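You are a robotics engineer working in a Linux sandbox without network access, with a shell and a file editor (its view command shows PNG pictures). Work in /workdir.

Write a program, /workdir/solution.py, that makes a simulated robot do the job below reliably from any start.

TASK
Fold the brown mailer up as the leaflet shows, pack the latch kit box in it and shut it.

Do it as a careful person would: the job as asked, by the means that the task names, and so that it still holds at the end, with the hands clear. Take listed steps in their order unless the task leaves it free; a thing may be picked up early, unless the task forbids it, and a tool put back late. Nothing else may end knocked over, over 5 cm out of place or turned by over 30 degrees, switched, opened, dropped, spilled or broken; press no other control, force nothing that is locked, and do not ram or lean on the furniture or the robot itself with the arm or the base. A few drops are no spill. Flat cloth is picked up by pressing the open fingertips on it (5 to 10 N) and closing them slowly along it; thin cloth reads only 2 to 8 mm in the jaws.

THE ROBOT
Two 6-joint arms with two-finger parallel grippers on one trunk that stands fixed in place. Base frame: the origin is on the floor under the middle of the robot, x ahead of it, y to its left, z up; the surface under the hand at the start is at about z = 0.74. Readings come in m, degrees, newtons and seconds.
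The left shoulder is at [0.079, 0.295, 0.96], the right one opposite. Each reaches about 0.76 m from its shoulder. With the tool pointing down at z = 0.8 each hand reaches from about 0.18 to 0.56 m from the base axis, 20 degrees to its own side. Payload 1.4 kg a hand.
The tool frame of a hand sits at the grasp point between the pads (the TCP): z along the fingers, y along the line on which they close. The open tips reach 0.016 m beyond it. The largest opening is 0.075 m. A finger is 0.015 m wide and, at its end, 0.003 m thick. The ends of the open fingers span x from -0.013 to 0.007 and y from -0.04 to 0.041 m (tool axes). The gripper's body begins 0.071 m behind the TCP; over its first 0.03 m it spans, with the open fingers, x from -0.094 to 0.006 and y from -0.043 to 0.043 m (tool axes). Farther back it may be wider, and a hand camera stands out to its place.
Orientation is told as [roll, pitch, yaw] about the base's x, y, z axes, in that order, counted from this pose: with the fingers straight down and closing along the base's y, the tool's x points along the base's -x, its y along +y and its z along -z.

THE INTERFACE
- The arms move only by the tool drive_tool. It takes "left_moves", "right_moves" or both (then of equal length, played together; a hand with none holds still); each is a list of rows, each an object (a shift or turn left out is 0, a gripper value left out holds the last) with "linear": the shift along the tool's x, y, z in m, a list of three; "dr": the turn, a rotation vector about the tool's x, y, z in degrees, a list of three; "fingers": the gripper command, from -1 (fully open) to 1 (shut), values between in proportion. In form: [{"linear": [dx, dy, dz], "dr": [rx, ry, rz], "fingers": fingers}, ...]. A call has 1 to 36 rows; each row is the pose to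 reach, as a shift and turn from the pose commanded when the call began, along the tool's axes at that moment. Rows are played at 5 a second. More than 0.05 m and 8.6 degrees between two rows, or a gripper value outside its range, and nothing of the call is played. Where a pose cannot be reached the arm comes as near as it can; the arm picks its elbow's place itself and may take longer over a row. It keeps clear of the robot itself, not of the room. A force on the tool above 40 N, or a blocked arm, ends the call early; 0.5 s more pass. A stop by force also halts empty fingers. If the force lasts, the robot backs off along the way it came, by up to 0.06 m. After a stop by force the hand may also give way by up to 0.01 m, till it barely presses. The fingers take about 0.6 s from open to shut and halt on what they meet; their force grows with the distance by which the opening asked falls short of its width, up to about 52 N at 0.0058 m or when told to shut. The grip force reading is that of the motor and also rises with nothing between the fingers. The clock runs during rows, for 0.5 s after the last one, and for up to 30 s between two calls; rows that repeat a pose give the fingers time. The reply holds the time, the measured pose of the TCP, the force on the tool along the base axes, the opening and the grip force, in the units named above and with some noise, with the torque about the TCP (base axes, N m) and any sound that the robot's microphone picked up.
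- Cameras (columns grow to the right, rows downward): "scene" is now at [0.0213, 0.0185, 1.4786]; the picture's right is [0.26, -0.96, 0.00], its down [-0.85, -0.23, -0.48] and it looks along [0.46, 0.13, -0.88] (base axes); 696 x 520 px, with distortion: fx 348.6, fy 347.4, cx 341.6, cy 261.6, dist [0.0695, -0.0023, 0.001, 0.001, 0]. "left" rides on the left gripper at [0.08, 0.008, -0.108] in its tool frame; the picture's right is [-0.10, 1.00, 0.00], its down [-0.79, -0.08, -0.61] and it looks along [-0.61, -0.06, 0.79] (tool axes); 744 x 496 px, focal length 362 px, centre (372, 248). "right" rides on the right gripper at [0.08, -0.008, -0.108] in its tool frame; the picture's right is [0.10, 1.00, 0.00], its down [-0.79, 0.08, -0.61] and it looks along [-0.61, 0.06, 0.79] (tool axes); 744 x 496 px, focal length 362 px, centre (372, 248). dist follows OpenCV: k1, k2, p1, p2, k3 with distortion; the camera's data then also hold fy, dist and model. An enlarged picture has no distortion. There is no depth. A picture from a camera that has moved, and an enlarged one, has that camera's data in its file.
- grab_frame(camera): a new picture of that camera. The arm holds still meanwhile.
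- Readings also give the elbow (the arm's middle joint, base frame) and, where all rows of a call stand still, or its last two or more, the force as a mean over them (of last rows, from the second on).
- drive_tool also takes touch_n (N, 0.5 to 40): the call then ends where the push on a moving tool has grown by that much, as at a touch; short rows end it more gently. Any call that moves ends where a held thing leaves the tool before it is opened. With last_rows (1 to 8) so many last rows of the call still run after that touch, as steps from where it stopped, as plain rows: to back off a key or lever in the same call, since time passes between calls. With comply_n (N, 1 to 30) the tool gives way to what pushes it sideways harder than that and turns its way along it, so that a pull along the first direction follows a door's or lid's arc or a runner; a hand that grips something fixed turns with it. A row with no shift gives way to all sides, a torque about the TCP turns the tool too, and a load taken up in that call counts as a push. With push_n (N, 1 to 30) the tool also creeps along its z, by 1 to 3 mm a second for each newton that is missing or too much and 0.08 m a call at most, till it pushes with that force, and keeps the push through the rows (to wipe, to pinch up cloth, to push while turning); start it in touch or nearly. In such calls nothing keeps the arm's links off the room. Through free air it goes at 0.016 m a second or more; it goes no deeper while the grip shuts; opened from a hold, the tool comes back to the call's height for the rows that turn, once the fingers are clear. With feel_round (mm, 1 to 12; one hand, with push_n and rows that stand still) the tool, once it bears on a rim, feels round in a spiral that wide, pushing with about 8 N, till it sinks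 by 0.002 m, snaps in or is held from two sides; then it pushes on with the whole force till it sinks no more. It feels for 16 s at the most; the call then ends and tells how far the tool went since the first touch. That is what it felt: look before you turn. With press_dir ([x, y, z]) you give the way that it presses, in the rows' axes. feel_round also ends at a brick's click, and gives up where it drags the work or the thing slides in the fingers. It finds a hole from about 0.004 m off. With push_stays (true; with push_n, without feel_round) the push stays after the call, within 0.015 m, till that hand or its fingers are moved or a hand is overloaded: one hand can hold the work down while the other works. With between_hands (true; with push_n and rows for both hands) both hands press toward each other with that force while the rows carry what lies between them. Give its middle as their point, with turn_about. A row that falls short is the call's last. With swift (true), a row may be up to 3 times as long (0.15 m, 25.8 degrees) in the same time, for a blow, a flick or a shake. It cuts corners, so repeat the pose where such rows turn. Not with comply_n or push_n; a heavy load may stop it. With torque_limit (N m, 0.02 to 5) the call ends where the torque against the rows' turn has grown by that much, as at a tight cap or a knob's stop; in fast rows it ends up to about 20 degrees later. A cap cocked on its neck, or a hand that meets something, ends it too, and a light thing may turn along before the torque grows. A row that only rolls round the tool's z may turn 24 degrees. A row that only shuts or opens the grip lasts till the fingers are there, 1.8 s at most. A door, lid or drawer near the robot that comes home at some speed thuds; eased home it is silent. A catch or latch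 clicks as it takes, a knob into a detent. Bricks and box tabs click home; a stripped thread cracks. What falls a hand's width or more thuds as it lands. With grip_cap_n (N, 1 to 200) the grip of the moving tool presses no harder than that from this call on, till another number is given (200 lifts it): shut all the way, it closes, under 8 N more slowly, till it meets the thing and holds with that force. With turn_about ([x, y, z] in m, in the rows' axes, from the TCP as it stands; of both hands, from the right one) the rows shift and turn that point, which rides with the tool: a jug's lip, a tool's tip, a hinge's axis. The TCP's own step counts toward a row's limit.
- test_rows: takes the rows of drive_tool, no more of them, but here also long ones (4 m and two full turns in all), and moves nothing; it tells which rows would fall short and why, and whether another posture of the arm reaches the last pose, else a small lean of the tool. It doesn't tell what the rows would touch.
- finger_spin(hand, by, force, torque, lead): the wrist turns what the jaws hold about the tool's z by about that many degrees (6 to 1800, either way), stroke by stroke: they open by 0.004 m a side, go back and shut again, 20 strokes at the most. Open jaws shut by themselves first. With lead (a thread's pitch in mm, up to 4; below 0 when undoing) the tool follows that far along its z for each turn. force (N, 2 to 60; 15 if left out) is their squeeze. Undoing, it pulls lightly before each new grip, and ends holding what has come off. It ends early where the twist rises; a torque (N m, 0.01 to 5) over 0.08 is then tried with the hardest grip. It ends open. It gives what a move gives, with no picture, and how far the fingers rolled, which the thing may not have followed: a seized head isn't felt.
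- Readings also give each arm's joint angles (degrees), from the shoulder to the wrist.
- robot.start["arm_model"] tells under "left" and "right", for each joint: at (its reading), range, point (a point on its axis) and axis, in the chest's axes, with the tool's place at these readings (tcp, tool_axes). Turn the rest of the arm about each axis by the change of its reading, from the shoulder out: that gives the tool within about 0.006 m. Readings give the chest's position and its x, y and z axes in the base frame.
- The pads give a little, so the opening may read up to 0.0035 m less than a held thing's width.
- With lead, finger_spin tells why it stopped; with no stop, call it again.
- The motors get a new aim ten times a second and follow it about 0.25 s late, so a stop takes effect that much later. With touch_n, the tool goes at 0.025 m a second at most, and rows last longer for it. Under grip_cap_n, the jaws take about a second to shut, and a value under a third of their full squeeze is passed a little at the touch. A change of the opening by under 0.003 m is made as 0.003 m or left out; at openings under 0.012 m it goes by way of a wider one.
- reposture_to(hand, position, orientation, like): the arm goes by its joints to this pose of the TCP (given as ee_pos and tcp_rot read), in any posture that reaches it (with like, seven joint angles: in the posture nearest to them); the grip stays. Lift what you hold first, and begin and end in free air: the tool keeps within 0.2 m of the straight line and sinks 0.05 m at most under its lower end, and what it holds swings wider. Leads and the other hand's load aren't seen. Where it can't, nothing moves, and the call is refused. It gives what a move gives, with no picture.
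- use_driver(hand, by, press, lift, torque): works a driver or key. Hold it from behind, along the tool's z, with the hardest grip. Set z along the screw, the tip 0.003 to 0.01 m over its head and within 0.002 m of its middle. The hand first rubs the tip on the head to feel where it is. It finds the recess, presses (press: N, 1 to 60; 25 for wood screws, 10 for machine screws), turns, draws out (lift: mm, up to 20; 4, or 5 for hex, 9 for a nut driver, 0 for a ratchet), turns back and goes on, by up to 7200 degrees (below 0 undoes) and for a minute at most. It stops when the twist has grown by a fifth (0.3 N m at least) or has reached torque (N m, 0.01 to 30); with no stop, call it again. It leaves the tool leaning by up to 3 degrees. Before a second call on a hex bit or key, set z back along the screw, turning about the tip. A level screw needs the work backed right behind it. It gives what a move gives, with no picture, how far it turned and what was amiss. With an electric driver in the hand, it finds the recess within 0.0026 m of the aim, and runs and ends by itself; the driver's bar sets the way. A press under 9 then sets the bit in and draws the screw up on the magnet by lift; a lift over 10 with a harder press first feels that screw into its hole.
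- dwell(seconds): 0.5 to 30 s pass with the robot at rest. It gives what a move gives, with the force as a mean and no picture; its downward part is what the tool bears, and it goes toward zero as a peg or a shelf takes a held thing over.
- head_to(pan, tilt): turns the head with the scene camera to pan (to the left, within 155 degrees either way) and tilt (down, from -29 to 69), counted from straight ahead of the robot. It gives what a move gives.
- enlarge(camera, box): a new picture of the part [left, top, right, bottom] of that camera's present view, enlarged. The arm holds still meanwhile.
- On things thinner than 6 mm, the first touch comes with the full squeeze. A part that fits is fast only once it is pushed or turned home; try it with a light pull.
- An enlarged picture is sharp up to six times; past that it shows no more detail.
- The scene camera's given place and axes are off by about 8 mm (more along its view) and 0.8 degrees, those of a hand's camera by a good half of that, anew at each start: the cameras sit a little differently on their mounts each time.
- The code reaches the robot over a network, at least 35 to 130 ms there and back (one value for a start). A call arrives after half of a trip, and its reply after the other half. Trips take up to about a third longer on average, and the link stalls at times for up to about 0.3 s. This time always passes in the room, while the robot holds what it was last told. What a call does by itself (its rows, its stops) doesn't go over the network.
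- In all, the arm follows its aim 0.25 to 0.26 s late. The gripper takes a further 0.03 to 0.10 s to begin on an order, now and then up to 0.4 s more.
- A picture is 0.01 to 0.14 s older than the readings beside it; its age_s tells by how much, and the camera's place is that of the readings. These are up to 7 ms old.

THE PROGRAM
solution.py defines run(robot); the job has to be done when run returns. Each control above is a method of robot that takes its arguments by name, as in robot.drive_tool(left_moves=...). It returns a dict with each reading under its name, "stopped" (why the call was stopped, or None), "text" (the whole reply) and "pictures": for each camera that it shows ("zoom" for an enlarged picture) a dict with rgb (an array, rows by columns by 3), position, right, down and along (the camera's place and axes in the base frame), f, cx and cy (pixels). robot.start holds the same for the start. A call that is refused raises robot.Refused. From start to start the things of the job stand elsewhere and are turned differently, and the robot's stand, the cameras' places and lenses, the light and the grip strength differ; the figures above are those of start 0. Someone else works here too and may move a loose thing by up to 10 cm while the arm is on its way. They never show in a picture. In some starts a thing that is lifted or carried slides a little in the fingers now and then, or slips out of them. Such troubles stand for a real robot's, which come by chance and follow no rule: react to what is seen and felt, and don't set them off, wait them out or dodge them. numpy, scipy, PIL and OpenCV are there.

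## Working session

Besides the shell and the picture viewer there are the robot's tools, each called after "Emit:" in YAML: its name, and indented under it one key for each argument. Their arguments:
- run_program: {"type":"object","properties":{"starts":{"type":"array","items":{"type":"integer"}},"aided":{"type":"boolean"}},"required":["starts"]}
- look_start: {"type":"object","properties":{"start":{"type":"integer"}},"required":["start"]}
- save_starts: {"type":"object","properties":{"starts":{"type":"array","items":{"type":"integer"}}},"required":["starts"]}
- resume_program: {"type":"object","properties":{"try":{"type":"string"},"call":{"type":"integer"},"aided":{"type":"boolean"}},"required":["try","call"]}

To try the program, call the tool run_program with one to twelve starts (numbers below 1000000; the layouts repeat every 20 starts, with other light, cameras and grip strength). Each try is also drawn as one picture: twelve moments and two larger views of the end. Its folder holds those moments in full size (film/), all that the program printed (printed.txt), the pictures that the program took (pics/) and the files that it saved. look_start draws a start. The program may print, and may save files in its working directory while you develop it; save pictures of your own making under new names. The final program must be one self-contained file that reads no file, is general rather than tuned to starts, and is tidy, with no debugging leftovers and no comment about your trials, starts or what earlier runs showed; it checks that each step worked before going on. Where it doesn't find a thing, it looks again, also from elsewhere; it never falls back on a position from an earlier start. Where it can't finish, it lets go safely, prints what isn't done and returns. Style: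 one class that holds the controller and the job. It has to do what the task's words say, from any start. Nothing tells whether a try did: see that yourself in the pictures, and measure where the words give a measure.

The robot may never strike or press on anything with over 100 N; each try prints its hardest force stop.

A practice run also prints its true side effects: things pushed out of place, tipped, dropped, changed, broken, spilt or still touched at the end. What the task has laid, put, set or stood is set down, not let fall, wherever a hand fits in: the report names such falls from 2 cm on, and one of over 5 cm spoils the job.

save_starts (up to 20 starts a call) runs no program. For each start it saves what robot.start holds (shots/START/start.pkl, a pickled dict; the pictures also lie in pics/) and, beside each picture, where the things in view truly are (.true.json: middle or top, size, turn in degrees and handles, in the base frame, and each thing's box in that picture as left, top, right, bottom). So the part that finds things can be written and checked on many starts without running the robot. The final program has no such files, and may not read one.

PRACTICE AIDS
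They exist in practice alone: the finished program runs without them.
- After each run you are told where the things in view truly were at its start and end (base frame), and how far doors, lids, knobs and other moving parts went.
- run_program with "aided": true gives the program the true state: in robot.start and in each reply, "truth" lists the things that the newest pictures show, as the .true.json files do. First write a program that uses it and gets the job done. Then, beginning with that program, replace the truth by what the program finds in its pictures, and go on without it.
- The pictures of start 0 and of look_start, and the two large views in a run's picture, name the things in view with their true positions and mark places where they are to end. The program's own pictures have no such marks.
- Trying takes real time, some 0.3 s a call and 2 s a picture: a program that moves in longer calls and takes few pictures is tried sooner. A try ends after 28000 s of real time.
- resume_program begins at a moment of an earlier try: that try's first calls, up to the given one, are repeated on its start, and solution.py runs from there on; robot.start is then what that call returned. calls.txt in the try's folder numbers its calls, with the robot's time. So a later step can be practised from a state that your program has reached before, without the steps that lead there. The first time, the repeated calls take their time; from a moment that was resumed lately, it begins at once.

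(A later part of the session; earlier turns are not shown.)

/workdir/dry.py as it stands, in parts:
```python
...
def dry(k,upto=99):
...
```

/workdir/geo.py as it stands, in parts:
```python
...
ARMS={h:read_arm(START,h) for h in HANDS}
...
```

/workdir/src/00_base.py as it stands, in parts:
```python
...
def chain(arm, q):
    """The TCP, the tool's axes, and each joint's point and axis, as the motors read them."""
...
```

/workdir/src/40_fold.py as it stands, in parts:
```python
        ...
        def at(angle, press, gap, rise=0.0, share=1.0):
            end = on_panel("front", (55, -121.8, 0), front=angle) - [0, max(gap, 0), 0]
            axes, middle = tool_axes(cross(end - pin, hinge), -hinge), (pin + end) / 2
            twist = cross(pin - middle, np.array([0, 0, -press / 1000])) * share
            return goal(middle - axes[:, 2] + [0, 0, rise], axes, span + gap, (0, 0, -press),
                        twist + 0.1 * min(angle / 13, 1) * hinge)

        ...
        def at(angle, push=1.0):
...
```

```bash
        """Tip the mailer by its front wall to get a finger under the lid's wing, and lift by
        that. Then fold the back wall over by the lid, the other hand holding clear of it."""
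        def under(u, w, tilt):
            return poke(np.array([u, 198, w]), np.zeros(3), leaning(172, tilt, -95))

        def at(angle, push=1.0, u=66):
            angles = {"back": angle, "lid": 6 * push}
            face = folded("lid", angles)[0]
            axes = leaning(172, np.interp(angle, (10, 20, 75, 120), (74, 78, 78, 66)), -95)
            place = on_panel("lid", (u, 192, 0), **angles)
            return poke(place, face[:, 2], axes, push * face @ [0.3, -0.4, 1.8]), face

        if self.creases["back"] < 20:
            self.square_up(2)
            self.reach(**{hand: under(175, 70, 60)})
            self.clamp_front(other)
            self.move(**{hand: [under(160, 8, 60)], other: [by_front(10)]})
            self.note("tipped")
            self.move(50, **{hand: [under(120, 10, 63), under(90, 17, 68), under(76, 22, 72)]})
            self.unclamp_front(other)
            self.pin(other, 25, 0, 15, 40)
            self.locate({"back": 8, hand + " wing": 15})
            self.sweep(hand, lambda angle: at(angle, u=76), [5, 20, 30, 45, 60, 75], (0, 0, 2))
            self.move(60, **{hand: [at(a, max(a - 35, 0) / 40, 76)[0] for a in range(66, 20, -9)]})
            self.unpin(other)
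            self.locate({"back": 30})
            if self.creases["back"] < 15:
                raise Setback("the finger did not get under the lid")
            first = 21
        else:
            first = min(self.creases["back"] - 10, 66)
            self.reach(**{hand: shifted(at(first, 0, 175)[0], (0, 0, 30)),
                          other: goal((195, 0, 100), leaning(180, 45, 0))})
            self.move(**{hand: [at(first, 0, 150)[0], at(first, 0)[0]]})
        self.pin(other, 165, 0, 20, 70)
        self.move(60, **{hand: [at(a, max(a - 35, 0) / 40)[0] for a in np.linspace(first, 75, 7)]})
        self.sweep(hand, at, [75, 90, 105, 120, 132, 142], (0, 0, 2))
        self.wait(CREASE_TIME)
        self.note("over")
        self.move(**{hand: [at(a, max(a - 80, 0) / 60)[0] for a in range(130, 69, -10)]})
        self.move(**{hand: [shifted(at(70)[0], (100, 5, 10))]})
        self.unpin(other)

    def fold_flap(self, hand, flap):
        """Fold an ear or a wing well past square with a fingertip, and let it spring back."""
        place, first, last, force = FLAP_PUSHES[flap]
        self.steady(OTHER[hand])
        stand = {"front": self.creases["front"], "back": 89 if flap == "wing" else 87}

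        def at(angle, push=1.0):
            angles = {**stand, flap: angle}
            face = folded(flap, angles)[0]
            axes = leaning(*(np.array(first) + np.subtract(last, first) * max(angle, 0) / 142))
            return poke(on_panel(flap, place, **angles), face[:, 2], axes, force * push * face[:, 2]), face

        start = at(-24, 0)[0]
        self.reach(**{hand: shifted(start, (60, 0, 10 if flap == "wing" else 50))})
        self.move(**{hand: [shifted(start, (25, 0, 5)), start]})
        self.sweep(hand, at, [-24, 15, 45, 75, 100, 120, 135, 144], 1.5)
        self.wait(CREASE_TIME)
        self.note("over")
        self.move(**{hand: [at(a, max(a - 80, 0) / 60)[0] for a in range(130, 59, -10)]})
        self.move(150, **{hand: [shifted(at(60)[0], (60, 0, 30))]})

    def right_front(self, hand):
        """Nudge the front wall upright."""
        def at(angle, push=0.0):
            face = folded("front", {"front": angle})[0]
            return poke(on_panel("front", (55, -111, 0), front=angle), face[:, 2],
                        leaning(165, 35, 0), push * face[:, 2])

        self.reach(**{hand: shifted(at(62), (30, 0, 50))})
        self.move(**{hand: [at(62)]})
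        self.move(30, **{hand: [at(77, 0.3), at(92, 0.8), at(92, 0.8)]})
        self.move(60, **{hand: [at(75), shifted(at(62), (30, 0, 50))]})
        self.note("righted")

    def roll_side(self, hand):
        """Tip the mailer to get a finger under a side flap, stand the outer wall up, and roll
        the inner wall over the ears into the box."""
        other = OTHER[hand]

        def at(slope):
            outer, top, far, *lean, opening, push = along(ROLL_COURSE, slope)
            angles = {"outer": outer, "top": top, "inner": slope - outer - top}
            face = folded("inner", angles)[0]
            place = on_panel("inner", (163.1 + far, -5, -2 * (slope < 200)), **angles)
            return pad(place, leaning(*lean), opening, push * face[:, 2], facing=-1), face

        self.steady(other)
        if self.creases["front"] < 83:
            self.right_front(hand)
        # A wing that leans forward would catch the rising flap, so the lid leans back meanwhile.
        back = 76 if self.creases[hand + " wing"] > 5 else 86
        axes = at(16)[0][1]
        self.reach(**{hand: goal((260, -5, 70), axes)})
        self.move(**{hand: [goal((245, -5, 9), axes)], other: [by_lid(tip=7, back=back)]})
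        self.note("tipped")
        self.move(50, **{hand: [goal((210, -5, 9), axes), goal((207, -5, 25), axes)]})
        self.move(50, **{hand: [at(22)[0], at(26)[0]],
                         other: [by_lid(back=back), by_lid(back=back, press=8)]})
        self.sweep(hand, at, [26, 55, 85, 110, 120, 135], 1.0)
        self.move(**{other: [by_lid(press=8)]})
        self.sweep(hand, at, [135, 150, 165, 180, 200, 220, 245], 1.0)
        self.clicks = 0
        self.move(**{hand: [at(270)[0]]})
        self.note("closed")
        self.latch(hand)

    def latch(self, hand):
        """Pinch a rolled wall lightly, and press its tabs home with the palm."""
        axes = leaning(90, 45, -90)

        def at(w, opening, press=0.0):
            return goal((88.5, 25, w), axes, opening, (0, 0, -press), (0.04 * press, 0, 0))

        self.move(30, **{hand: [goal((88.5, -5, 14), leaning(90, 33, -90), 14), at(18, 14), at(16, 9)]})
        self.grip(hand, 0, 3)
        self.move(20, **{hand: [at(10, 0, 4), at(8, 0, 20), at(8, 0, 20)]})
        self.note("pressed")
        self.move(20, **{hand: [at(12, 0)]})
        self.grip(hand, 25)
        self.move(**{hand: [shifted(at(12, 25), back=100)]})

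E
cat > src/50_shut.py <<'E'
    # ---- Packing and shutting ----

    def pack(self):
        """Carry the kit box round the front of the open wing, and set it down inside."""
        if self.holder:
            self.leave_lid()
        self.park(*HANDS)
        kit = self.find_kit()
        u, v, _ = to_frame(self.frame, to_base(kit, (0, 0, 0)))
        if abs(u) < 45 and abs(v) < 35:
            return True
        lean = self.take_kit(kit)
        axes = leaning(90, 11, 0) @ turn([0, lean[1], 0])
        self.carry_kit(self.over_kit(kit, 25, 0, lean), goal((260, -10, 30), axes))
        self.carry_kit(*(goal(place, axes) for place in ((170, -15, 92), (7, -12, 92), (7, -3, 70), (7, 3, 24))))
        self.move(20, right=[goal((7, 3, 14), axes)])
        self.grip("right", 58)
        self.note("down")
        self.move(right=[goal(place, axes, 58) for place in ((7, 0, 60), (7, -5, 95), (190, -20, 110))])
        return False

    def crease_tuck(self, hand):
        """Pinch the tuck flap and roll it forward."""
        def at(angle, press=0.0, opening=0.0):
            place, crease = on_panel("tuck", (52, 272, CARD / 2), back=89.5, tuck=angle), [52, 60, 179]
            bend = press / 4 * min(angle / 13, 1)
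            force = np.array([0, bend, -press])
            return goal(place, turn([np.radians(angle), 0, 0]) @ leaning(180, 58, 0), opening, force,
                        cross((crease - place) / 1000, force) + [0.16 * bend, 0, 0])

        self.park(OTHER[hand])
        self.steady(hand)
        self.move(50, **{hand: [by_lid(self.high)]})
        self.grip(hand, 16)
        self.holder = None
        self.move(**{hand: [at(0, 0, 16)]})
        self.grip(hand, 0)
        self.move(**{hand: [at(angle, 4) for angle in np.linspace(0, 86, 7)]})
        self.wait(CREASE_TIME)
        self.note("over")
        self.move(**{hand: [at(angle, (angle - 45) / 10) for angle in (75, 60, 45)]})
        self.grip(hand, 20)
        self.move(**{hand: [shifted(at(45, 0, 20), back=70)]})

    def tuck_in(self, hand):
        """With one finger behind the lid and one on its flap, steer the flap into the box."""
        def at(slope):
            lid, far, roll, gap, *push = along(TUCK_COURSE, slope)
            place = on_panel("tuck", (15, 236.5 + far, 0), back=90.5, lid=lid, tuck=slope - lid)
            axes = turn([np.radians(roll), 0, 0]) @ leaning(180, 45, 0)
            face, origin = folded("lid", {"back": 90.5, "lid": lid})
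            opening = (place - origin) @ face[:, 2] / (axes[:, 1] @ face[:, 2]) + gap
            return pad(place, axes, min(opening, 74), (0, *push), facing=-1), np.eye(3)

        self.move(**{hand: [shifted(at(25)[0], (60, 0, 40)), at(25)[0]]})
        self.sweep(hand, at, [25, 50, 72, 98, 112, 126, 144, 160, 175, 183], 1.0)

    def press_lid(self, hand):
        """Press the lid home."""
        def at(lid, far, roll, opening, push):
            face = folded("lid", {"back": 90.5, "lid": lid})[0]
            return pad(on_panel("lid", (15, 121.9 + far, 0), back=90.5, lid=lid),
                       turn([np.radians(roll), 0, 0]) @ leaning(180, 45, 0), opening, push * face[:, 2])

        self.move(30, **{hand: [at(72, 62, 15, 70, 4)]})
        self.note("opened")
        self.move(30, **{hand: [at(80, 80, 5, 60, 4), at(90, 98, 0, 45, 5), at(91, 98, 0, 45, 9)]})
        self.wait(CREASE_TIME)
        self.note("pressed")
        self.move(30, **{hand: [at(90, 98, 0, 45, 0), at(75, 98, 0, 45, 0)]})
        self.move(**{hand: [goal((80, -40, 140), leaning(180, 45, 0), 45)]})

    def shut_lid(self, hand):
        self.tuck_in(hand)
        self.press_lid(hand)
        self.park(hand)

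E
cat > src/60_job.py <<'E'
    # ---- The job ----

    def achieve(self, what, action, *details, shape=None, least=None):
        """Repeat an action, which should bend some creases to `shape`, till they stay at `least`
        degrees. An action that bends no crease tells by itself when it is done."""
        for _ in range(TRIES):
            self.note("step", what)
            try:
                done = action(*details)
                if shape:
                    self.locate(shape)
            except Setback as setback:
                self.note("setback", setback)
                done = False
                self.let_go()
                self.search(shape or {})
            if all(self.creases[name] > least for name in shape) if shape else done:
                return
        raise Unfinished(what)

    def survey(self):
        """Find the blank and calibrate both arms on it. Tells whether it lay still meanwhile."""
        self.park(*HANDS)
        self.find_blank()
        for hand in HANDS:
            self.calibrate(hand)
        before = self.frame
        self.locate()
        after, self.frame = self.frame, before
        self.note("still", after - before)
        return np.abs(after - before).max() < 0.01 and np.hypot(*(after - before)[:2]) < 0.003

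    def set_up(self):
        """Square the blank up, and calibrate the arms anew at its place."""
        self.square_up()
        return self.survey()

    def work(self):
        self.achieve("the arms could not be calibrated", self.survey)
        self.achieve("the kit box could not be set aside", self.clear_kit)
        self.achieve("the blank could not be squared up", self.set_up)
        self.achieve("the front wall is not up", self.raise_front, "right", "left",
                     shape={"front": 85}, least=76)
        self.achieve("the back wall is not up", self.raise_back, "left", "right",
                     shape={"back": 82}, least=68)
        for hand in "right", "left":
            for ear in "back_ear", "front_ear":
                self.achieve(f"a {hand} ear is not folded in", self.fold_flap, hand, ear,
                             shape={f"{hand} {ear}": 85}, least=72)
        for hand in "left", "right":
            self.achieve(f"the {hand} side wall is not rolled in", self.roll_side, hand,
                         shape={f"{hand} {panel}": 90 for panel in ("outer", "top", "inner")}, least=65)
        self.achieve("the kit box is not packed", self.pack)
        for hand in "right", "left":
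            self.achieve(f"the lid's {hand} wing is not folded", self.fold_flap, hand, "wing",
                         shape={hand + " wing": 85}, least=76)
        self.achieve("the tuck flap is not folded", self.crease_tuck, "right", shape={"tuck": 47}, least=33)
        self.achieve("the lid is not shut", self.shut_lid, "right", shape={"lid": 90, "tuck": 90}, least=80)

E
cat > src/07_moves.py <<'E'
def tipped(target, tip):
    """A goal that goes along when the mailer is tipped over its edge on the hand's side."""
    place, axes, opening, force = target
    rotation, pivot = turn([0, np.radians(tip), 0]), np.array([93.0, 0, 0])
    return pivot + rotation @ (place - pivot), rotation @ axes, opening, force


def by_front(tip=0.0, press=0.0):
    """The goal of a hand that holds the front wall."""
    return tipped(goal((40, -59, 38), leaning(180, 45, 0), 0, (0, 0, -press)), tip)


def by_lid(high=False, tip=0.0, press=0.0, back=88.5, opening=0.0):
    """The goal of a hand that holds the lid, with the back wall standing at the angle `back`."""
    place = on_panel("back", (*((55, 225) if high else (62, 175)), CARD / 2), back=back)
    axes = turn([np.radians(back - 90), 0, 0]) @ leaning(180, 58, 0)
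    return tipped(goal(place, axes, opening, (0, 0, -press)), tip)


def along(course, value):
    """A table's other columns, interpolated at a value of its first."""
    return [np.interp(value, course[:, 0], column) for column in course.T[1:]]


# For each small flap: where the fingertip pushes it, how the hand leans at first and at last
# (see `leaning`), and the push.
FLAP_PUSHES = {
    "back_ear": ((130, 77, 0), (190, 58, -80), (135, 55, -120), 1.5),
    "front_ear": ((130, -77, 0), (175, 62, -90), (160, 55, -110), 1.5),
    "wing": ((124, 192, 0), (190, 58, -80), (135, 55, -120), 2.5)}

# Rolling a side wall in: the inner wall's slope; the creases outer and top; the fingertip's
# distance from the inner crease; how the hand leans; its opening; the push.
ROLL_COURSE = np.array([
    (16, 10, 3, 46, 165, 62, -95, 0, 0.5), (55, 42, 7, 46, 165, 60, -95, 0, 1.1),
    (100, 86, 8, 46, 140, 45, -90, 0, 1.3), (120, 91, 17, 46, 130, 41, -90, 30, 2.2),
    (150, 90, 46, 46, 120, 38, -90, 62, 2.2), (180, 90, 78, 46, 112, 36, -90, 66, 2.4),
    (220, 90, 88, 48, 100, 34, -90, 50, 2.4), (245, 90, 90, 51, 88, 33, -90, 33, 1.5),
    (270, 90, 90, 52, 90, 33, -90, 10, 0.0)])

# Tucking the lid in: the tuck flap's slope; the lid's crease; the front fingertip's distance from
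# the flap's crease; the hand's roll; the rear fingertip's gap to the lid; the push along v and w.
TUCK_COURSE = np.array([
    (25, 0, 48, -5, 40, 0, 0), (50, 3, 48, -7, 35, -0.3, -0.5), (72, 11, 48, -10, 25, -0.3, -1.8),
    (98, 14, 48, -12, 15, 0.4, -3.2), (126, 14, 46, -12, 0, 0.8, -4), (144, 29, 42, -12, 0, -0.3, -4.5),
    (160, 45, 38, -2, 0, 0, -4.5), (175, 60, 35, 12, 0, 0.4, -4.5), (183, 70, 28, 18, 0, 0.4, -4.5)])


E
cat > src/90_dev.py <<'E'

import pickle, os, time, glob, traceback
np.set_printoptions(precision=1, suppress=True, linewidth=200)
SHORT={'front wall':'F','back wall':'B','lid':'lid','tuck flap':'tuck','left front ear':'eLF','right front ear':'eRF','left back ear':'eLB','right back ear':'eRB','left outer wall':'oL','right outer wall':'oR','left wall top':'tL','right wall top':'tR','left inner wall':'iL','right inner wall':'iR','left lid wing':'wL','right lid wing':'wR'}
NAME={'F':'front','B':'back','lid':'lid','tuck':'tuck'}
for _s,_h in (('L','left'),('R','right')):
    NAME.update({f'e{_s}F':_h+' front_ear',f'e{_s}B':_h+' back_ear','o'+_s:_h+' outer','t'+_s:_h+' top','i'+_s:_h+' inner','w'+_s:_h+' wing'})
def log(*a):
    with open('log.txt', 'a') as f: print(*a, file=f)
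class Halt(Exception): pass
class Counting:
    def __init__(s, robot, n=0): s.r, s.n, s.start, s.Refused, s.truth = robot, n, robot.start, robot.Refused, {}
    def __getattr__(s, k):
        f = getattr(s.r, k)
        def g(**kw):
            s.n += 1
            r = f(**kw)
            for t in r.get('truth', []) or []: s.truth[t['name']] = t
            if r.get('stopped') or 'out of reach' in r.get('text', ''): log('   STOPPED call', s.n, str(r['stopped'])[:90], [l[:300] for l in r['text'].split('\n') if 'stop' in l and 'stopped in' not in l or 'reach' in l])
            if r.get('heard'): log('   call', s.n, 'heard', str(r['heard'])[:200])
            return r
        return g
class Dev(MailerJob):
    skip = 0; stop_at = 99; max_fail = 4
    def save(self, name):
        pickle.dump((self.robot.n, {k: v for k, v in self.__dict__.items() if k not in ('robot','shots','skip','stop_at','max_fail')}), open(f'cp_{name}.pkl', 'wb'))
    def load(self, path):
        self.robot.n, d = pickle.load(open('/workdir/runs/' + path, 'rb')); self.__dict__.update(d); self.skip = self.step; self.step = 0; self.fails = 0
    def achieve(self, what, *a, **k):
        self.step = self.__dict__.get('step', 0)
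        if self.step >= self.stop_at: raise Halt
        if self.step >= self.skip:
            self.save(str(self.step)); log(f'=== {self.step} call {self.robot.n} t {self.reply["clock"]:.0f} real {time.time()-T0:.0f}: {what}'); self.first = True
            MailerJob.achieve(self, what, *a, **k)
        self.step += 1
    def note(self, tag, *a):
        if tag == 'step':
            if not self.first and (self.step not in (1, 11) or self.first is None):
                self.fails = self.__dict__.get('fails', 0) + 1; print('retry', self.step, a[0]); log('--- retry call', self.robot.n); self.save(f'{self.step}r{self.fails}')
                if self.fails > self.max_fail: raise Halt
            self.first = False if self.first else None
        elif tag == 'setback': print('setback', self.step, a[0]); log('SETBACK', a[0], [f.name for f in traceback.extract_tb(a[0].__traceback__)][1:]); self.ang('at setback'); self.snap('setback')
        elif tag == 'measure':
            view, (f, c) = a; t = self.angles(); tf = self.true_frame()
            wrong = ' '.join(f'{k}={c[NAME[k]]:.0f}/{v:.0f}' for k, v in t.items() if abs(c[NAME[k]] - v) > 4)
            log(f'  measure {support(view, f, c).mean():.2f} at {f*[1000,1000,57.3]}', '' if tf is None else f'err {(f-tf-self.__dict__.get("bias",0))*[1000,1000,57.3]}', wrong if t else ' '.join(f'{k}={c[v]:.0f}' for k, v in NAME.items() if abs(c[v] - self.creases[v]) > 3))
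            self.keep(f'm{self.step}', view.picture, (f, c), view.clear)
        elif tag == 'blank':
            tf = self.true_frame(); self.bias = 0 if tf is None else self.frame - tf; log('blank', self.frame*[1000,1000,57.3], 'bias', self.bias*np.array([1000,1000,57.3]))
        elif tag == 'views': log('views', [v[1] and round(float(v[1].share), 2) for v in a[0]])
        elif tag in ('kit', 'hover'):
            k = self.robot.truth.get('latch kit box'); log(tag, a[0] if a[0] is None else a[0]*[1000,1000,57.3], k and (k['centre'], k['yaw'], k['tilt']), *[np.degrees(x) for x in a[1:]])
        elif tag == 'still': log(tag, a[0]*[1000,1000,57.3])
        elif tag == 'sweep': self.ang(f'{a[0]:.0f} {a[1].round().astype(int)}')
        elif a: log(tag, *a)
        else: self.ang(tag)
    def true_frame(self):
        if 'brown mailer' not in self.robot.truth: return None
        a = self.angles(); P = []; Q = []
        for n, t in self.robot.truth.items():
            k = SHORT.get(n[13:])
            if k is None: continue
            s = 'L' if 'L' in k else 'R'; A = dict(front=a.get('F'), back=a.get('B'), lid=a.get('lid'), tuck=a.get('tuck'), front_ear=a.get(f'e{s}F'), back_ear=a.get(f'e{s}B'), outer=a.get('o' + s), top=a.get('t' + s), inner=a.get('i' + s), wing=a.get('w' + s))
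            p, c = {'F': ('front', (0, -90.5)), 'B': ('back', (0, 90.5)), 'lid': ('lid', (0, 179)), 'tuck': ('tuck', (0, 265)), 'eF': ('front_ear', (116.5, -89)), 'eB': ('back_ear', (116.5, 89)), 'o': ('outer', (125, 0)), 't': ('top', (160.1, 0)), 'i': ('inner', (194.1, 0)), 'w': ('wing', (105.5, 177.5))}[k.replace('L', '').replace('R', '')]
            x = p
            while x and A[x] is not None: x = HINGES[x][0]
            if x or p in ('lid', 'tuck', 'wing'): continue
            P.append(on_panel(p, (*c, 1.4), **{k: v or 0 for k, v in A.items()}) * [-1 if s == 'L' else 1, 1, 1]); Q.append(t['centre'])
        P.append((0, 0, 1.4)); Q.append(self.robot.truth['brown mailer']['centre'])
        return least_squares(lambda x: (to_base(x, P) - Q)[:, :2].ravel() * 1000, self.frame).x
    def changed(self, h):
        L = self.__dict__.setdefault('_last', {}); p = np.r_[self.where(h), self.reply[h + '_ft_force'], self.gap(h) * 3]
        if h in L and np.abs(L[h] - p).max() < 3: return False
        L[h] = p; return True
    def angles(self):
        return {SHORT.get(n[13:], n[13:]): t['now'] for n, t in self.robot.truth.items() if 'now' in t}
    def look(self, *a):
        self.robot.truth = {}
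        return MailerJob.look(self, *a)
    def keep(self, tag, pic, fit=None, clear=None):
        with open('shots.pkl', 'ab') as f: pickle.dump((tag, {**pic, 'rgb': cv2.imencode('.png', pic['rgb'])[1]}, fit, None if clear is None else cv2.imencode('.png', clear)[1], self.angles(), self.true_frame()), f)
    def snap(self, tag, cam=None):
        self.keep(tag, self.robot.grab_frame(camera=cam)['pictures'][cam] if cam else self.look(to_base(self.frame, [(u, v, w) for u in (-230, 230) for v in (-125, 200) for w in (0, 120)]), 0))
    def ang(self, tag, full=False):
        old = self.__dict__.setdefault('_old', {})
        m = self.robot.truth.get('brown mailer'); a = self.angles(); f = m and self.true_frame() + self.__dict__.get('bias', 0)
        log(f'[{tag}]', ' '.join(f'{k}={a[k]:.{int(abs(a[k])<10)}f}' for k in sorted(a) if (abs(a[k]) > 1.5 if full else abs(a[k] - old.get(k, 0)) > 1.5) and not old.update({k: a[k]})), '|', m and '%.0f %.0f y%.1f' % (*to_frame(self.frame, [*f[:2], 0])[:2], np.degrees(f[2] - self.frame[2])) + (' UP%.0f t%.0f' % ((m['centre'][2] - .7415) * 1000, m['tilt']) if m['tilt'] > .9 else '') or '',
              '|', *['%s:%.0f %.0f %.0f F(%.0f %.0f %.0f) o%.0f' % (h[0], *self.where(h), *(np.array(self.reply[h + "_ft_force"]) @ turn([0,0,self.frame[2]])*[SIDE[h],1,1]), self.gap(h)) for h in HANDS if self.where(h)[2] < 200 and self.changed(h)])
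T0 = time.time()
def run(robot):
    if 'scene' in robot.start.get('pictures', {}) and 'arm_model' in robot.start: job = Dev(Counting(robot))
    else: job = Dev.__new__(Dev); job.robot = Counting(robot)
    try: experiment(job); print('DONE')
    except Halt: print('HALT at', job.step)
    except Unfinished as e: print('UNFINISHED', e); job.snap('unfinished')
    job.ang('end', True)
G=goal; O=leaning
E
rm src/91_fine.py
cat > exp/all.py <<'E'
def experiment(j):
    j.work()
E
cat > dry.py <<'E'
"""dry run of the whole flow on a perfect robot: python errors, reach, clearance"""
from geo import *
import traceback,collections
class Dry(MailerJob):
    def __init__(s,k):
        class R: start=pickle.load(open(f'shots/{k}/start.pkl','rb')); Refused=KeyError
        MailerJob.__init__(s,R); T={t['name']:t for t in (lambda t:t if isinstance(t,list) else t['things'])(json.load(open(f'shots/{k}/pics/000_scene.true.json')))}
        m,b=T['brown mailer'],T['latch kit box']; s.frame=np.array([*m['centre'][:2],(np.radians(m['yaw']))%np.pi-np.pi]); s.kit=np.array([*b['centre'][:2],np.radians(b['yaw'])])
        s.held=False; s.trace=[]; s.miss=collections.defaultdict(float); s.rows=0; s.info=''
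    def who(s): return '/'.join(f.name for f in traceback.extract_stack() if f.name in Dry.NAMES)
    NAMES=set(vars(MailerJob))-{'move','play','posture','swing','work','achieve'}
    def note(s,tag,*a):
        if tag=='setback': print('SETBACK',a[0],[f.name for f in traceback.extract_tb(a[0].__traceback__)]); raise Unfinished
        if tag=='hover': s.info+=f' lean {np.degrees(a[1])}'
    def posture(s,hand,tip,tool,near):
        q,m=solve_joints(s.arms[hand],tip,tool,near)
        if m>.002: w=s.who()+' '+hand; s.miss[w]=max(s.miss[w],round(m*1000))
        return q
    def joints(s,h): return s.arms[h].aim
    def gap(s,h): return max(s.arms[h].opening*1000,50 if s.held and h=='right' else 2)
    def play(s,plans,**o):
        c=s.commands(plans); n=max(map(len,c.values())); s.rows+=n
        if n>max(map(len,plans.values())): s.miss['split '+s.who()]+=1
        s.trace.append((s.who(),s.frame.copy(),dict(s.creases),plans,{h:(a.aim,a.opening) for h,a in s.arms.items()}))
        if o.get('grip_cap_n')==30: s.held=True
        elif s.held and s.arms['right'].opening>.052: s.held=False; s.kit=KIT_PLACE.copy() if 'aside' in s.who() else s.frame.copy()
    def wait(s,t): pass
    def look(s,*a): return None
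    def find_kit(s): return s.kit
    def find_blank(s): pass
    def calibrate(s,h):
        P=s.view_postures(h); s.info+=f' {len(P)}'
        for q in P: s.swing(**{h:(q,75)})
        s.park(h)
    def locate(s,shape=None): s.creases.update(shape or {})
    def search(s,shape): s.frame=BLANK_PLACE.copy()
fit_kit=None
import geo; geo.fit_kit=lambda *a:None
def dry(k,upto=99):
    j=Dry(k); n=[0]; old=j.achieve
    def ach(*a,**kw):
        if n[0]>=upto: raise Unfinished
        n[0]+=1; old(*a,**kw)
    j.achieve=ach
    try: j.work()
    except Unfinished as e: pass
    return j
if __name__=='__main__':
    j=dry(0); print(j.rows,len(j.trace),j.info,dict(j.miss))
    for k in range(1,20): j=dry(k,3); print(k,Dry(k).frame*[1,1,57.3]*[100,100,1],Dry(k).kit*[100,100,57.3],j.info,dict(j.miss))
E
export OMP_NUM_THREADS=1; time python3 dry.py
```

```text
1832 313  7 7 lean [0. 0.] 7 7 lean [ 0. -0.] {'clear_kit/set_kit_aside right': 23, 'set_up/square_up/reach left': 8, 'set_up/square_up/drag left': 8, 'fold_flap/reach right': 16, 'fold_flap/reach left': 9, 'fold_flap left': 47, 'split fold_flap': 2.0, 'split roll_side/reach': 1.0, 'pack/take_kit/reach right': 37, 'fold_flap right': 3}
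1 [  33.9   13.6 -118. ] [ 33.2 -18.2 139. ]  7 7 lean [0. 0.] 7 7 {'clear_kit/set_kit_aside right': 24}
2 [  31.3   12.6 -106. ] [ 36.3 -21.9 -92. ]  7 7 lean [-0.  0.] 7 7 {'clear_kit/set_kit_aside right': 24}
3 [  41.6    8.2 -129. ] [ 38.7 -18.7  91. ]  7 7 lean [-0.  0.] 7 7 {'clear_kit/set_kit_aside right': 24, 'set_up/square_up/reach left': 4, 'set_up/square_up/drag left': 2}
4 [  40.9   23.  -115. ] [ 47.1  -6.2 -18. ]  7 7 lean [0. 0.] 7 7 {'clear_kit/set_kit_aside right': 25, 'split clear_kit/set_kit_aside': 1.0, 'set_up/square_up/reach left': 8, 'set_up/square_up/drag left': 8}
5 [ 37.   25.3 -64. ] [  51.6   -6.6 -153. ]  7 7 lean [-0.  -5.9] 7 7 {'clear_kit/take_kit/reach right': 11, 'clear_kit/set_kit_aside/carry_kit right': 5, 'clear_kit/set_kit_aside right': 15, 'set_up/square_up/reach right': 43, 'set_up/square_up/drag right': 33}
6 [ 33.1  20.8 -55. ] [ 46.9  -5.6 -29. ]  6 7 lean [0. 0.] 7 7 {'clear_kit/set_kit_aside right': 26, 'set_up/square_up/reach right': 5}
7 [  33.    27.6 -106. ] [ 46.6  -0.5 -45. ]  6 7 lean [-0.  0.] 7 7 {'clear_kit/set_kit_aside right': 25, 'split clear_kit/set_kit_aside': 1.0, 'set_up/square_up/reach left': 10, 'set_up/square_up/drag left': 10}
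8 [  36.3   20.3 -103. ] [ 40.3 -16.9 -32. ]  7 7 lean [0. 0.] 7 7 {'clear_kit/set_kit_aside right': 25, 'split clear_kit/set_kit_aside': 1.0}
9 [ 45.  20. -90.] [ 55.6 -17.6 -65. ]  7 7 lean [-0. -0.] 7 7 {'clear_kit/take_kit/reach right': 6, 'clear_kit/take_kit right': 17, 'clear_kit/set_kit_aside/carry_kit right': 52, 'clear_kit/set_kit_aside right': 7}
10 [  30.2   14.4 -108. ] [  46.4  -16.4 -104. ]  6 7 lean [-0.  0.] 7 7 {'clear_kit/set_kit_aside right': 24}
11 [ 31.3  13.  -78. ] [ 43.4 -16.8  79. ]  6 7 lean [-0.  0.] 7 7 {'clear_kit/set_kit_aside right': 25, 'split clear_kit/set_kit_aside': 1.0}
12 [ 38.7   3.1 -98. ] [ 38.4 -29.1 -95. ]  7 7 lean [-0.  0.] 7 7 {'clear_kit/set_kit_aside right': 23}
13 [ 36.4   8.7 -69. ] [ 33.2 -24.2  89. ]  7 7 lean [-0.  0.] 7 7 {'clear_kit/set_kit_aside right': 25, 'split clear_kit/set_kit_aside': 1.0}
14 [  35.1   17.6 -109. ] [ 41.8 -14.1   0. ]  7 7 lean [0. 0.] 7 7 {'clear_kit/set_kit_aside right': 25, 'split clear_kit/set_kit_aside': 1.0}
15 [  34.8   15.9 -112. ] [ 45.8 -19.4  18. ]  7 7 lean [-0.  0.] 7 7 {'clear_kit/set_kit_aside right': 25, 'split clear_kit/set_kit_aside': 1.0}
16 [  41.     7.3 -113. ] [ 45.8 -15.1 152. ]  7 7 lean [0. 0.] 7 7 {'clear_kit/set_kit_aside right': 23}
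17 [ 34.   26.2 -97. ] [33.5 -5.5 -1. ]  6 7 lean [0. 0.] 7 7 {'clear_kit/set_kit_aside right': 25, 'split clear_kit/set_kit_aside': 1.0, 'set_up/square_up/reach left': 3, 'set_up/square_up/drag left': 3}
18 [ 34.1  20.7 -84. ] [ 46.9 -12.8  17. ]  7 7 lean [0. 0.] 7 7 {'clear_kit/set_kit_aside right': 24}
19 [ 35.9  23.8 -71. ] [ 36.9  -6.3 115. ]  7 7 lean [-0.  0.] 7 7 {'clear_kit/set_kit_aside right': 24, 'set_up/square_up/reach right': 3, 'set_up/square_up/drag right': 128, 'split set_up/square_up/drag': 1.0}
real	0m12.819s
user	0m12.344s
sys	0m0.295s
```

```bash
cd /workdir; export OMP_NUM_THREADS=1; cat > o.py <<'E'
from dry import *
a=ARMS['right']; print(np.degrees(a.limits).T, np.degrees(a.at)); print(a.points*1000, a.tcp*1000)
for e in range(90,181,10):
    q=a.at.copy(); q[2]=np.radians(e); P=chain(a,q)[2]; print(e,round(np.linalg.norm(P[3]-P[1])*1000),end='; ')
j=dry(0)
import collections
R=collections.defaultdict(list)
for w,f,c,plans,st in j.trace:
    for h,p in plans.items():
        R[w.split('/')[0]+' '+w.split('/')[-1]+' '+h]+=[x[0] for x in p]
print()
for k,v in R.items(): print(k,np.degrees(np.min(v,0)).round().astype(int),np.degrees(np.max(v,0)).round().astype(int))
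E
python3 o.py
```

```text
[[-148.  -88.    2.  -88.    2. -118.]
 [ 173.  118.  175.   88.  178.  118.]] [-39.4   4.3  94.7  80.7  90.4 -39.3]
[[  60.1 -299.8  919.2]
 [  75.6 -312.5  960.1]
 [  90.8 -325.  1223.4]
 [ 285.1 -484.6 1244.2]
 [ 315.9 -510.  1170.5]
 [ 285.3 -485.2 1134.9]] [ 241.3 -486.4 1004. ]
90 406; 100 377; 110 345; 120 310; 130 273; 140 234; 150 193; 160 150; 170 107; 180 63; 
survey park left [-31 -15  98  16  90 -31] [ 37  11 149  72 112 101]
survey park right [-31  -1 105  13  90 -31] [ 59  15 120  72 108  95]
survey calibrate left [-28 -27 107   4  55 -74] [ 54  11 161  70 127 109]
survey calibrate right [-27   1  51  -2  59 -74] [ 72  47 130  71 122 101]
clear_kit reach right [-28   3  60  69  90 -27] [ 22  50 104  72  90  24]
clear_kit take_kit right [22 50 63 53 90 24] [22 56 69 66 90 24]
clear_kit grip right [ 12  56  36  53  90 -48] [22 73 69 70 90 24]
clear_kit carry_kit right [ 12  55  34  55  90 -48] [22 73 69 72 90 24]
clear_kit set_kit_aside right [ 12  72   4  70  90 -48] [ 12  79  36  86  90 -48]
clear_kit park right [-31  -1  11  72  90 -47] [  9  73 108  85  90 -31]
set_up reach left [ -30    1   75   72   72 -116] [  4  42 106  73  89 -36]
set_up reach right [-27   1 103  24  90 -30] [ 54  26 108  70  90   1]
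set_up drag left [   4   28   78   40   66 -116] [  22   50  111   68   72 -107]
set_up drag right [ 26  21 106   3  79 -25] [ 54  37 122  19  90   1]
set_up park left [ -31   -8  107   14   67 -103] [ 49  26 144  72 111  98]
set_up park right [-31  -1 108  12  79 -31] [ 52  20 137  72 110  96]
set_up calibrate left [-28 -17  98   0  56 -74] [ 65  18 156  70 126 107]
set_up calibrate right [-27  -7  87  -3  57 -74] [ 68  26 148  70 124 104]
raise_front reach right [-26   1  73  19  71 -46] [ 60  51 127  73  92 -31]
raise_front prise_front right [ 46  32  68  35  69 -48] [ 58  59 103  77  92 -32]
raise_front grip right [ 46  40  68  35  69 -48] [ 58  59 103  74  92 -32]
raise_front reach left [-28   1 108  28  47 -66] [ 18  21 113  69  87 -33]
raise_front pin left [ 18  21 113   4  47 -66] [ 22  36 118  28  49 -60]
raise_front raise_front right [ 46  13 112   7  88 -46] [ 60  29 130  31  92 -32]
raise_front sweep right [ 45  20 111   8  88 -46] [ 58  30 129  20  92 -34]
raise_front unpin left [ 18  21 114   4  47 -65] [ 22  36 118  28  49 -60]
raise_back reach left [ -7  24  38  30  30 -61] [ 16  75 109  64  46  -1]
raise_back reach right [ 32   3 119  13  53 -49] [ 50  11 134  28  84 -40]
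raise_back clamp_front right [ 34   6 133 -10  54 -46] [ 40  22 135   9  57 -40]
raise_back raise_back left [-10  24  40 -17  12 -14] [  7  81 140  61  30  40]
raise_back raise_back right [ 34  21 136 -22  47 -41] [ 38  21 141 -12  54 -40]
raise_back unclamp_front right [ 33   5 132 -15  52 -47] [ 39  22 138  12  57 -41]
raise_back grip right [ 39  22 134  -9  57 -41] [ 39  22 134  -9  57 -41]
raise_back pin right [  8  10 117  -7  45 -79] [ 35  36 129  35  55 -45]
raise_back sweep left [  1  24  65 -21  15  28] [  7  73 143  10  28  39]
raise_back unpin right [  8  13 117  -7  45 -79] [ 35  36 129  35  55 -45]
fold_flap reach left [-30   2  18  30  13 -91] [  0  78 117  86  87  -4]
fold_flap take_lid left [  1  26  77  27  31 -88] [ 13  38 108  67  34 -67]
fold_flap grip left [ 11  26  87  27  32 -70] [ 13  38 108  39  34 -67]
fold_flap steady left [ 11  26  87  27  33 -70] [ 13  38 108  38  34 -67]
fold_flap reach right [-29   5  11   7  28 -76] [  8  81 126  86  86  12]
fold_flap fold_flap right [ -1  21  10 -43  28 -16] [ 22  85 131  86  68  60]
fold_flap sweep right [  6  20  28 -45  30  -7] [ 25  80 129  81  74  63]
fold_flap take_lid right [  9  34  72  27  33 -73] [ 19  39  87  59  36 -57]
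fold_flap grip right [ 18  36  80  27  36 -58] [ 19  39  87  36  36 -57]
fold_flap leave_lid left [  0  37  74  38  32 -91] [ 11  38  87  69  33 -70]
fold_flap steady right [ 18  36  80  27  36 -58] [ 19  39  87  36  36 -57]
fold_flap fold_flap left [-12  17   4 -42  28 -24] [ 13  97 132  86  60  53]
fold_flap sweep left [ -4  17  27 -46  28 -19] [ 15  86 133  86  67  57]
roll_side steady right [ 18  39  87  27  36 -58] [ 18  39  87  27  36 -58]
roll_side reach left [-23  10  74  -3  29 -91] [ 37  48 135  69 113  24]
roll_side roll_side left [-22  29  82  -3  25 -76] [ 32  56 123  48 107  27]
roll_side roll_side right [-14  35  57   1  24 -63] [ 39  56 115  54 111  34]
roll_side sweep left [-14  12 107  -3  28  -8] [ 33  45 127  26 108  28]
roll_side latch left [ 31   9 123 -22 106  24] [ 39  33 138  -2 117  30]
roll_side grip left [ 11  31  87 -21  33 -70] [ 32  38 128  38 112  24]
roll_side take_lid left [  1  37  77  38  32 -88] [ 11  38  87  64  33 -70]
roll_side leave_lid right [  7  35  79  27  32 -76] [ 18  39  87  54  36 -58]
roll_side grip right [ 18  36  87 -13  36 -58] [ 39  39 117  27 117  30]
roll_side steady left [ 11  38  87  38  33 -70] [ 11  38  87  38  33 -70]
roll_side reach right [-14  36  81  30  28 -71] [  6  42 106  52  32  -8]
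roll_side sweep right [ -5  16 109  -5  30  11] [ 40  41 126   8 112  35]
roll_side latch right [ 39  17 112 -14 110  30] [ 47  37 127   5 121  37]
pack leave_lid left [  0  37  74  38  32 -91] [ 11  38  87  69  33 -70]
pack grip left [ 11  38  87  38  33 -70] [ 11  38  87  38  33 -70]
pack park left [-31  -1  76  69  35 -87] [ -2  36 108  72  90 -31]
pack park right [-31  -1 105   5  90 -57] [ 42  20 126  72 120  33]
pack reach right [-28   5  23  73  90 -48] [ 12  69 101  86  90 -33]
pack take_kit right [ 12  69  27  70  90 -48] [ 12  73  36  83  90 -48]
pack grip right [ 12  61  36  50  90 -48] [ 48  73  60  70  98 -42]
pack carry_kit right [ 12  26  34  23  90 -70] [ 50  73 118  73  98 -41]
pack pack right [ 32  22  55  43  96 -59] [ 49  61 105  63  98 -41]
crease_tuck park left [-31  -1  95  47  39 -31] [-10  29 108  72  90   0]
crease_tuck steady right [ 19  36  80  36  36 -57] [ 19  36  80  36  36 -57]
crease_tuck crease_tuck right [ 18  -4  75 -86  36 -88] [ 31  36 148  43  63 -56]
crease_tuck grip right [ 19   9  75 -21  36 -67] [ 27  36 128  43  54 -56]
shut_lid tuck_in right [ 19  -2  20  -1  46 -71] [ 27  54 127  86  48 -54]
shut_lid sweep right [ 27  23  36  -8  46 -53] [ 38  51 122  71  65 -48]
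shut_lid press_lid right [ 26  17 109  -8  50 -55] [ 38  28 121  29  64 -44]
shut_lid park right [-31  -1 108  32  53 -54] [ 22  16 109  72  90 -31]
```

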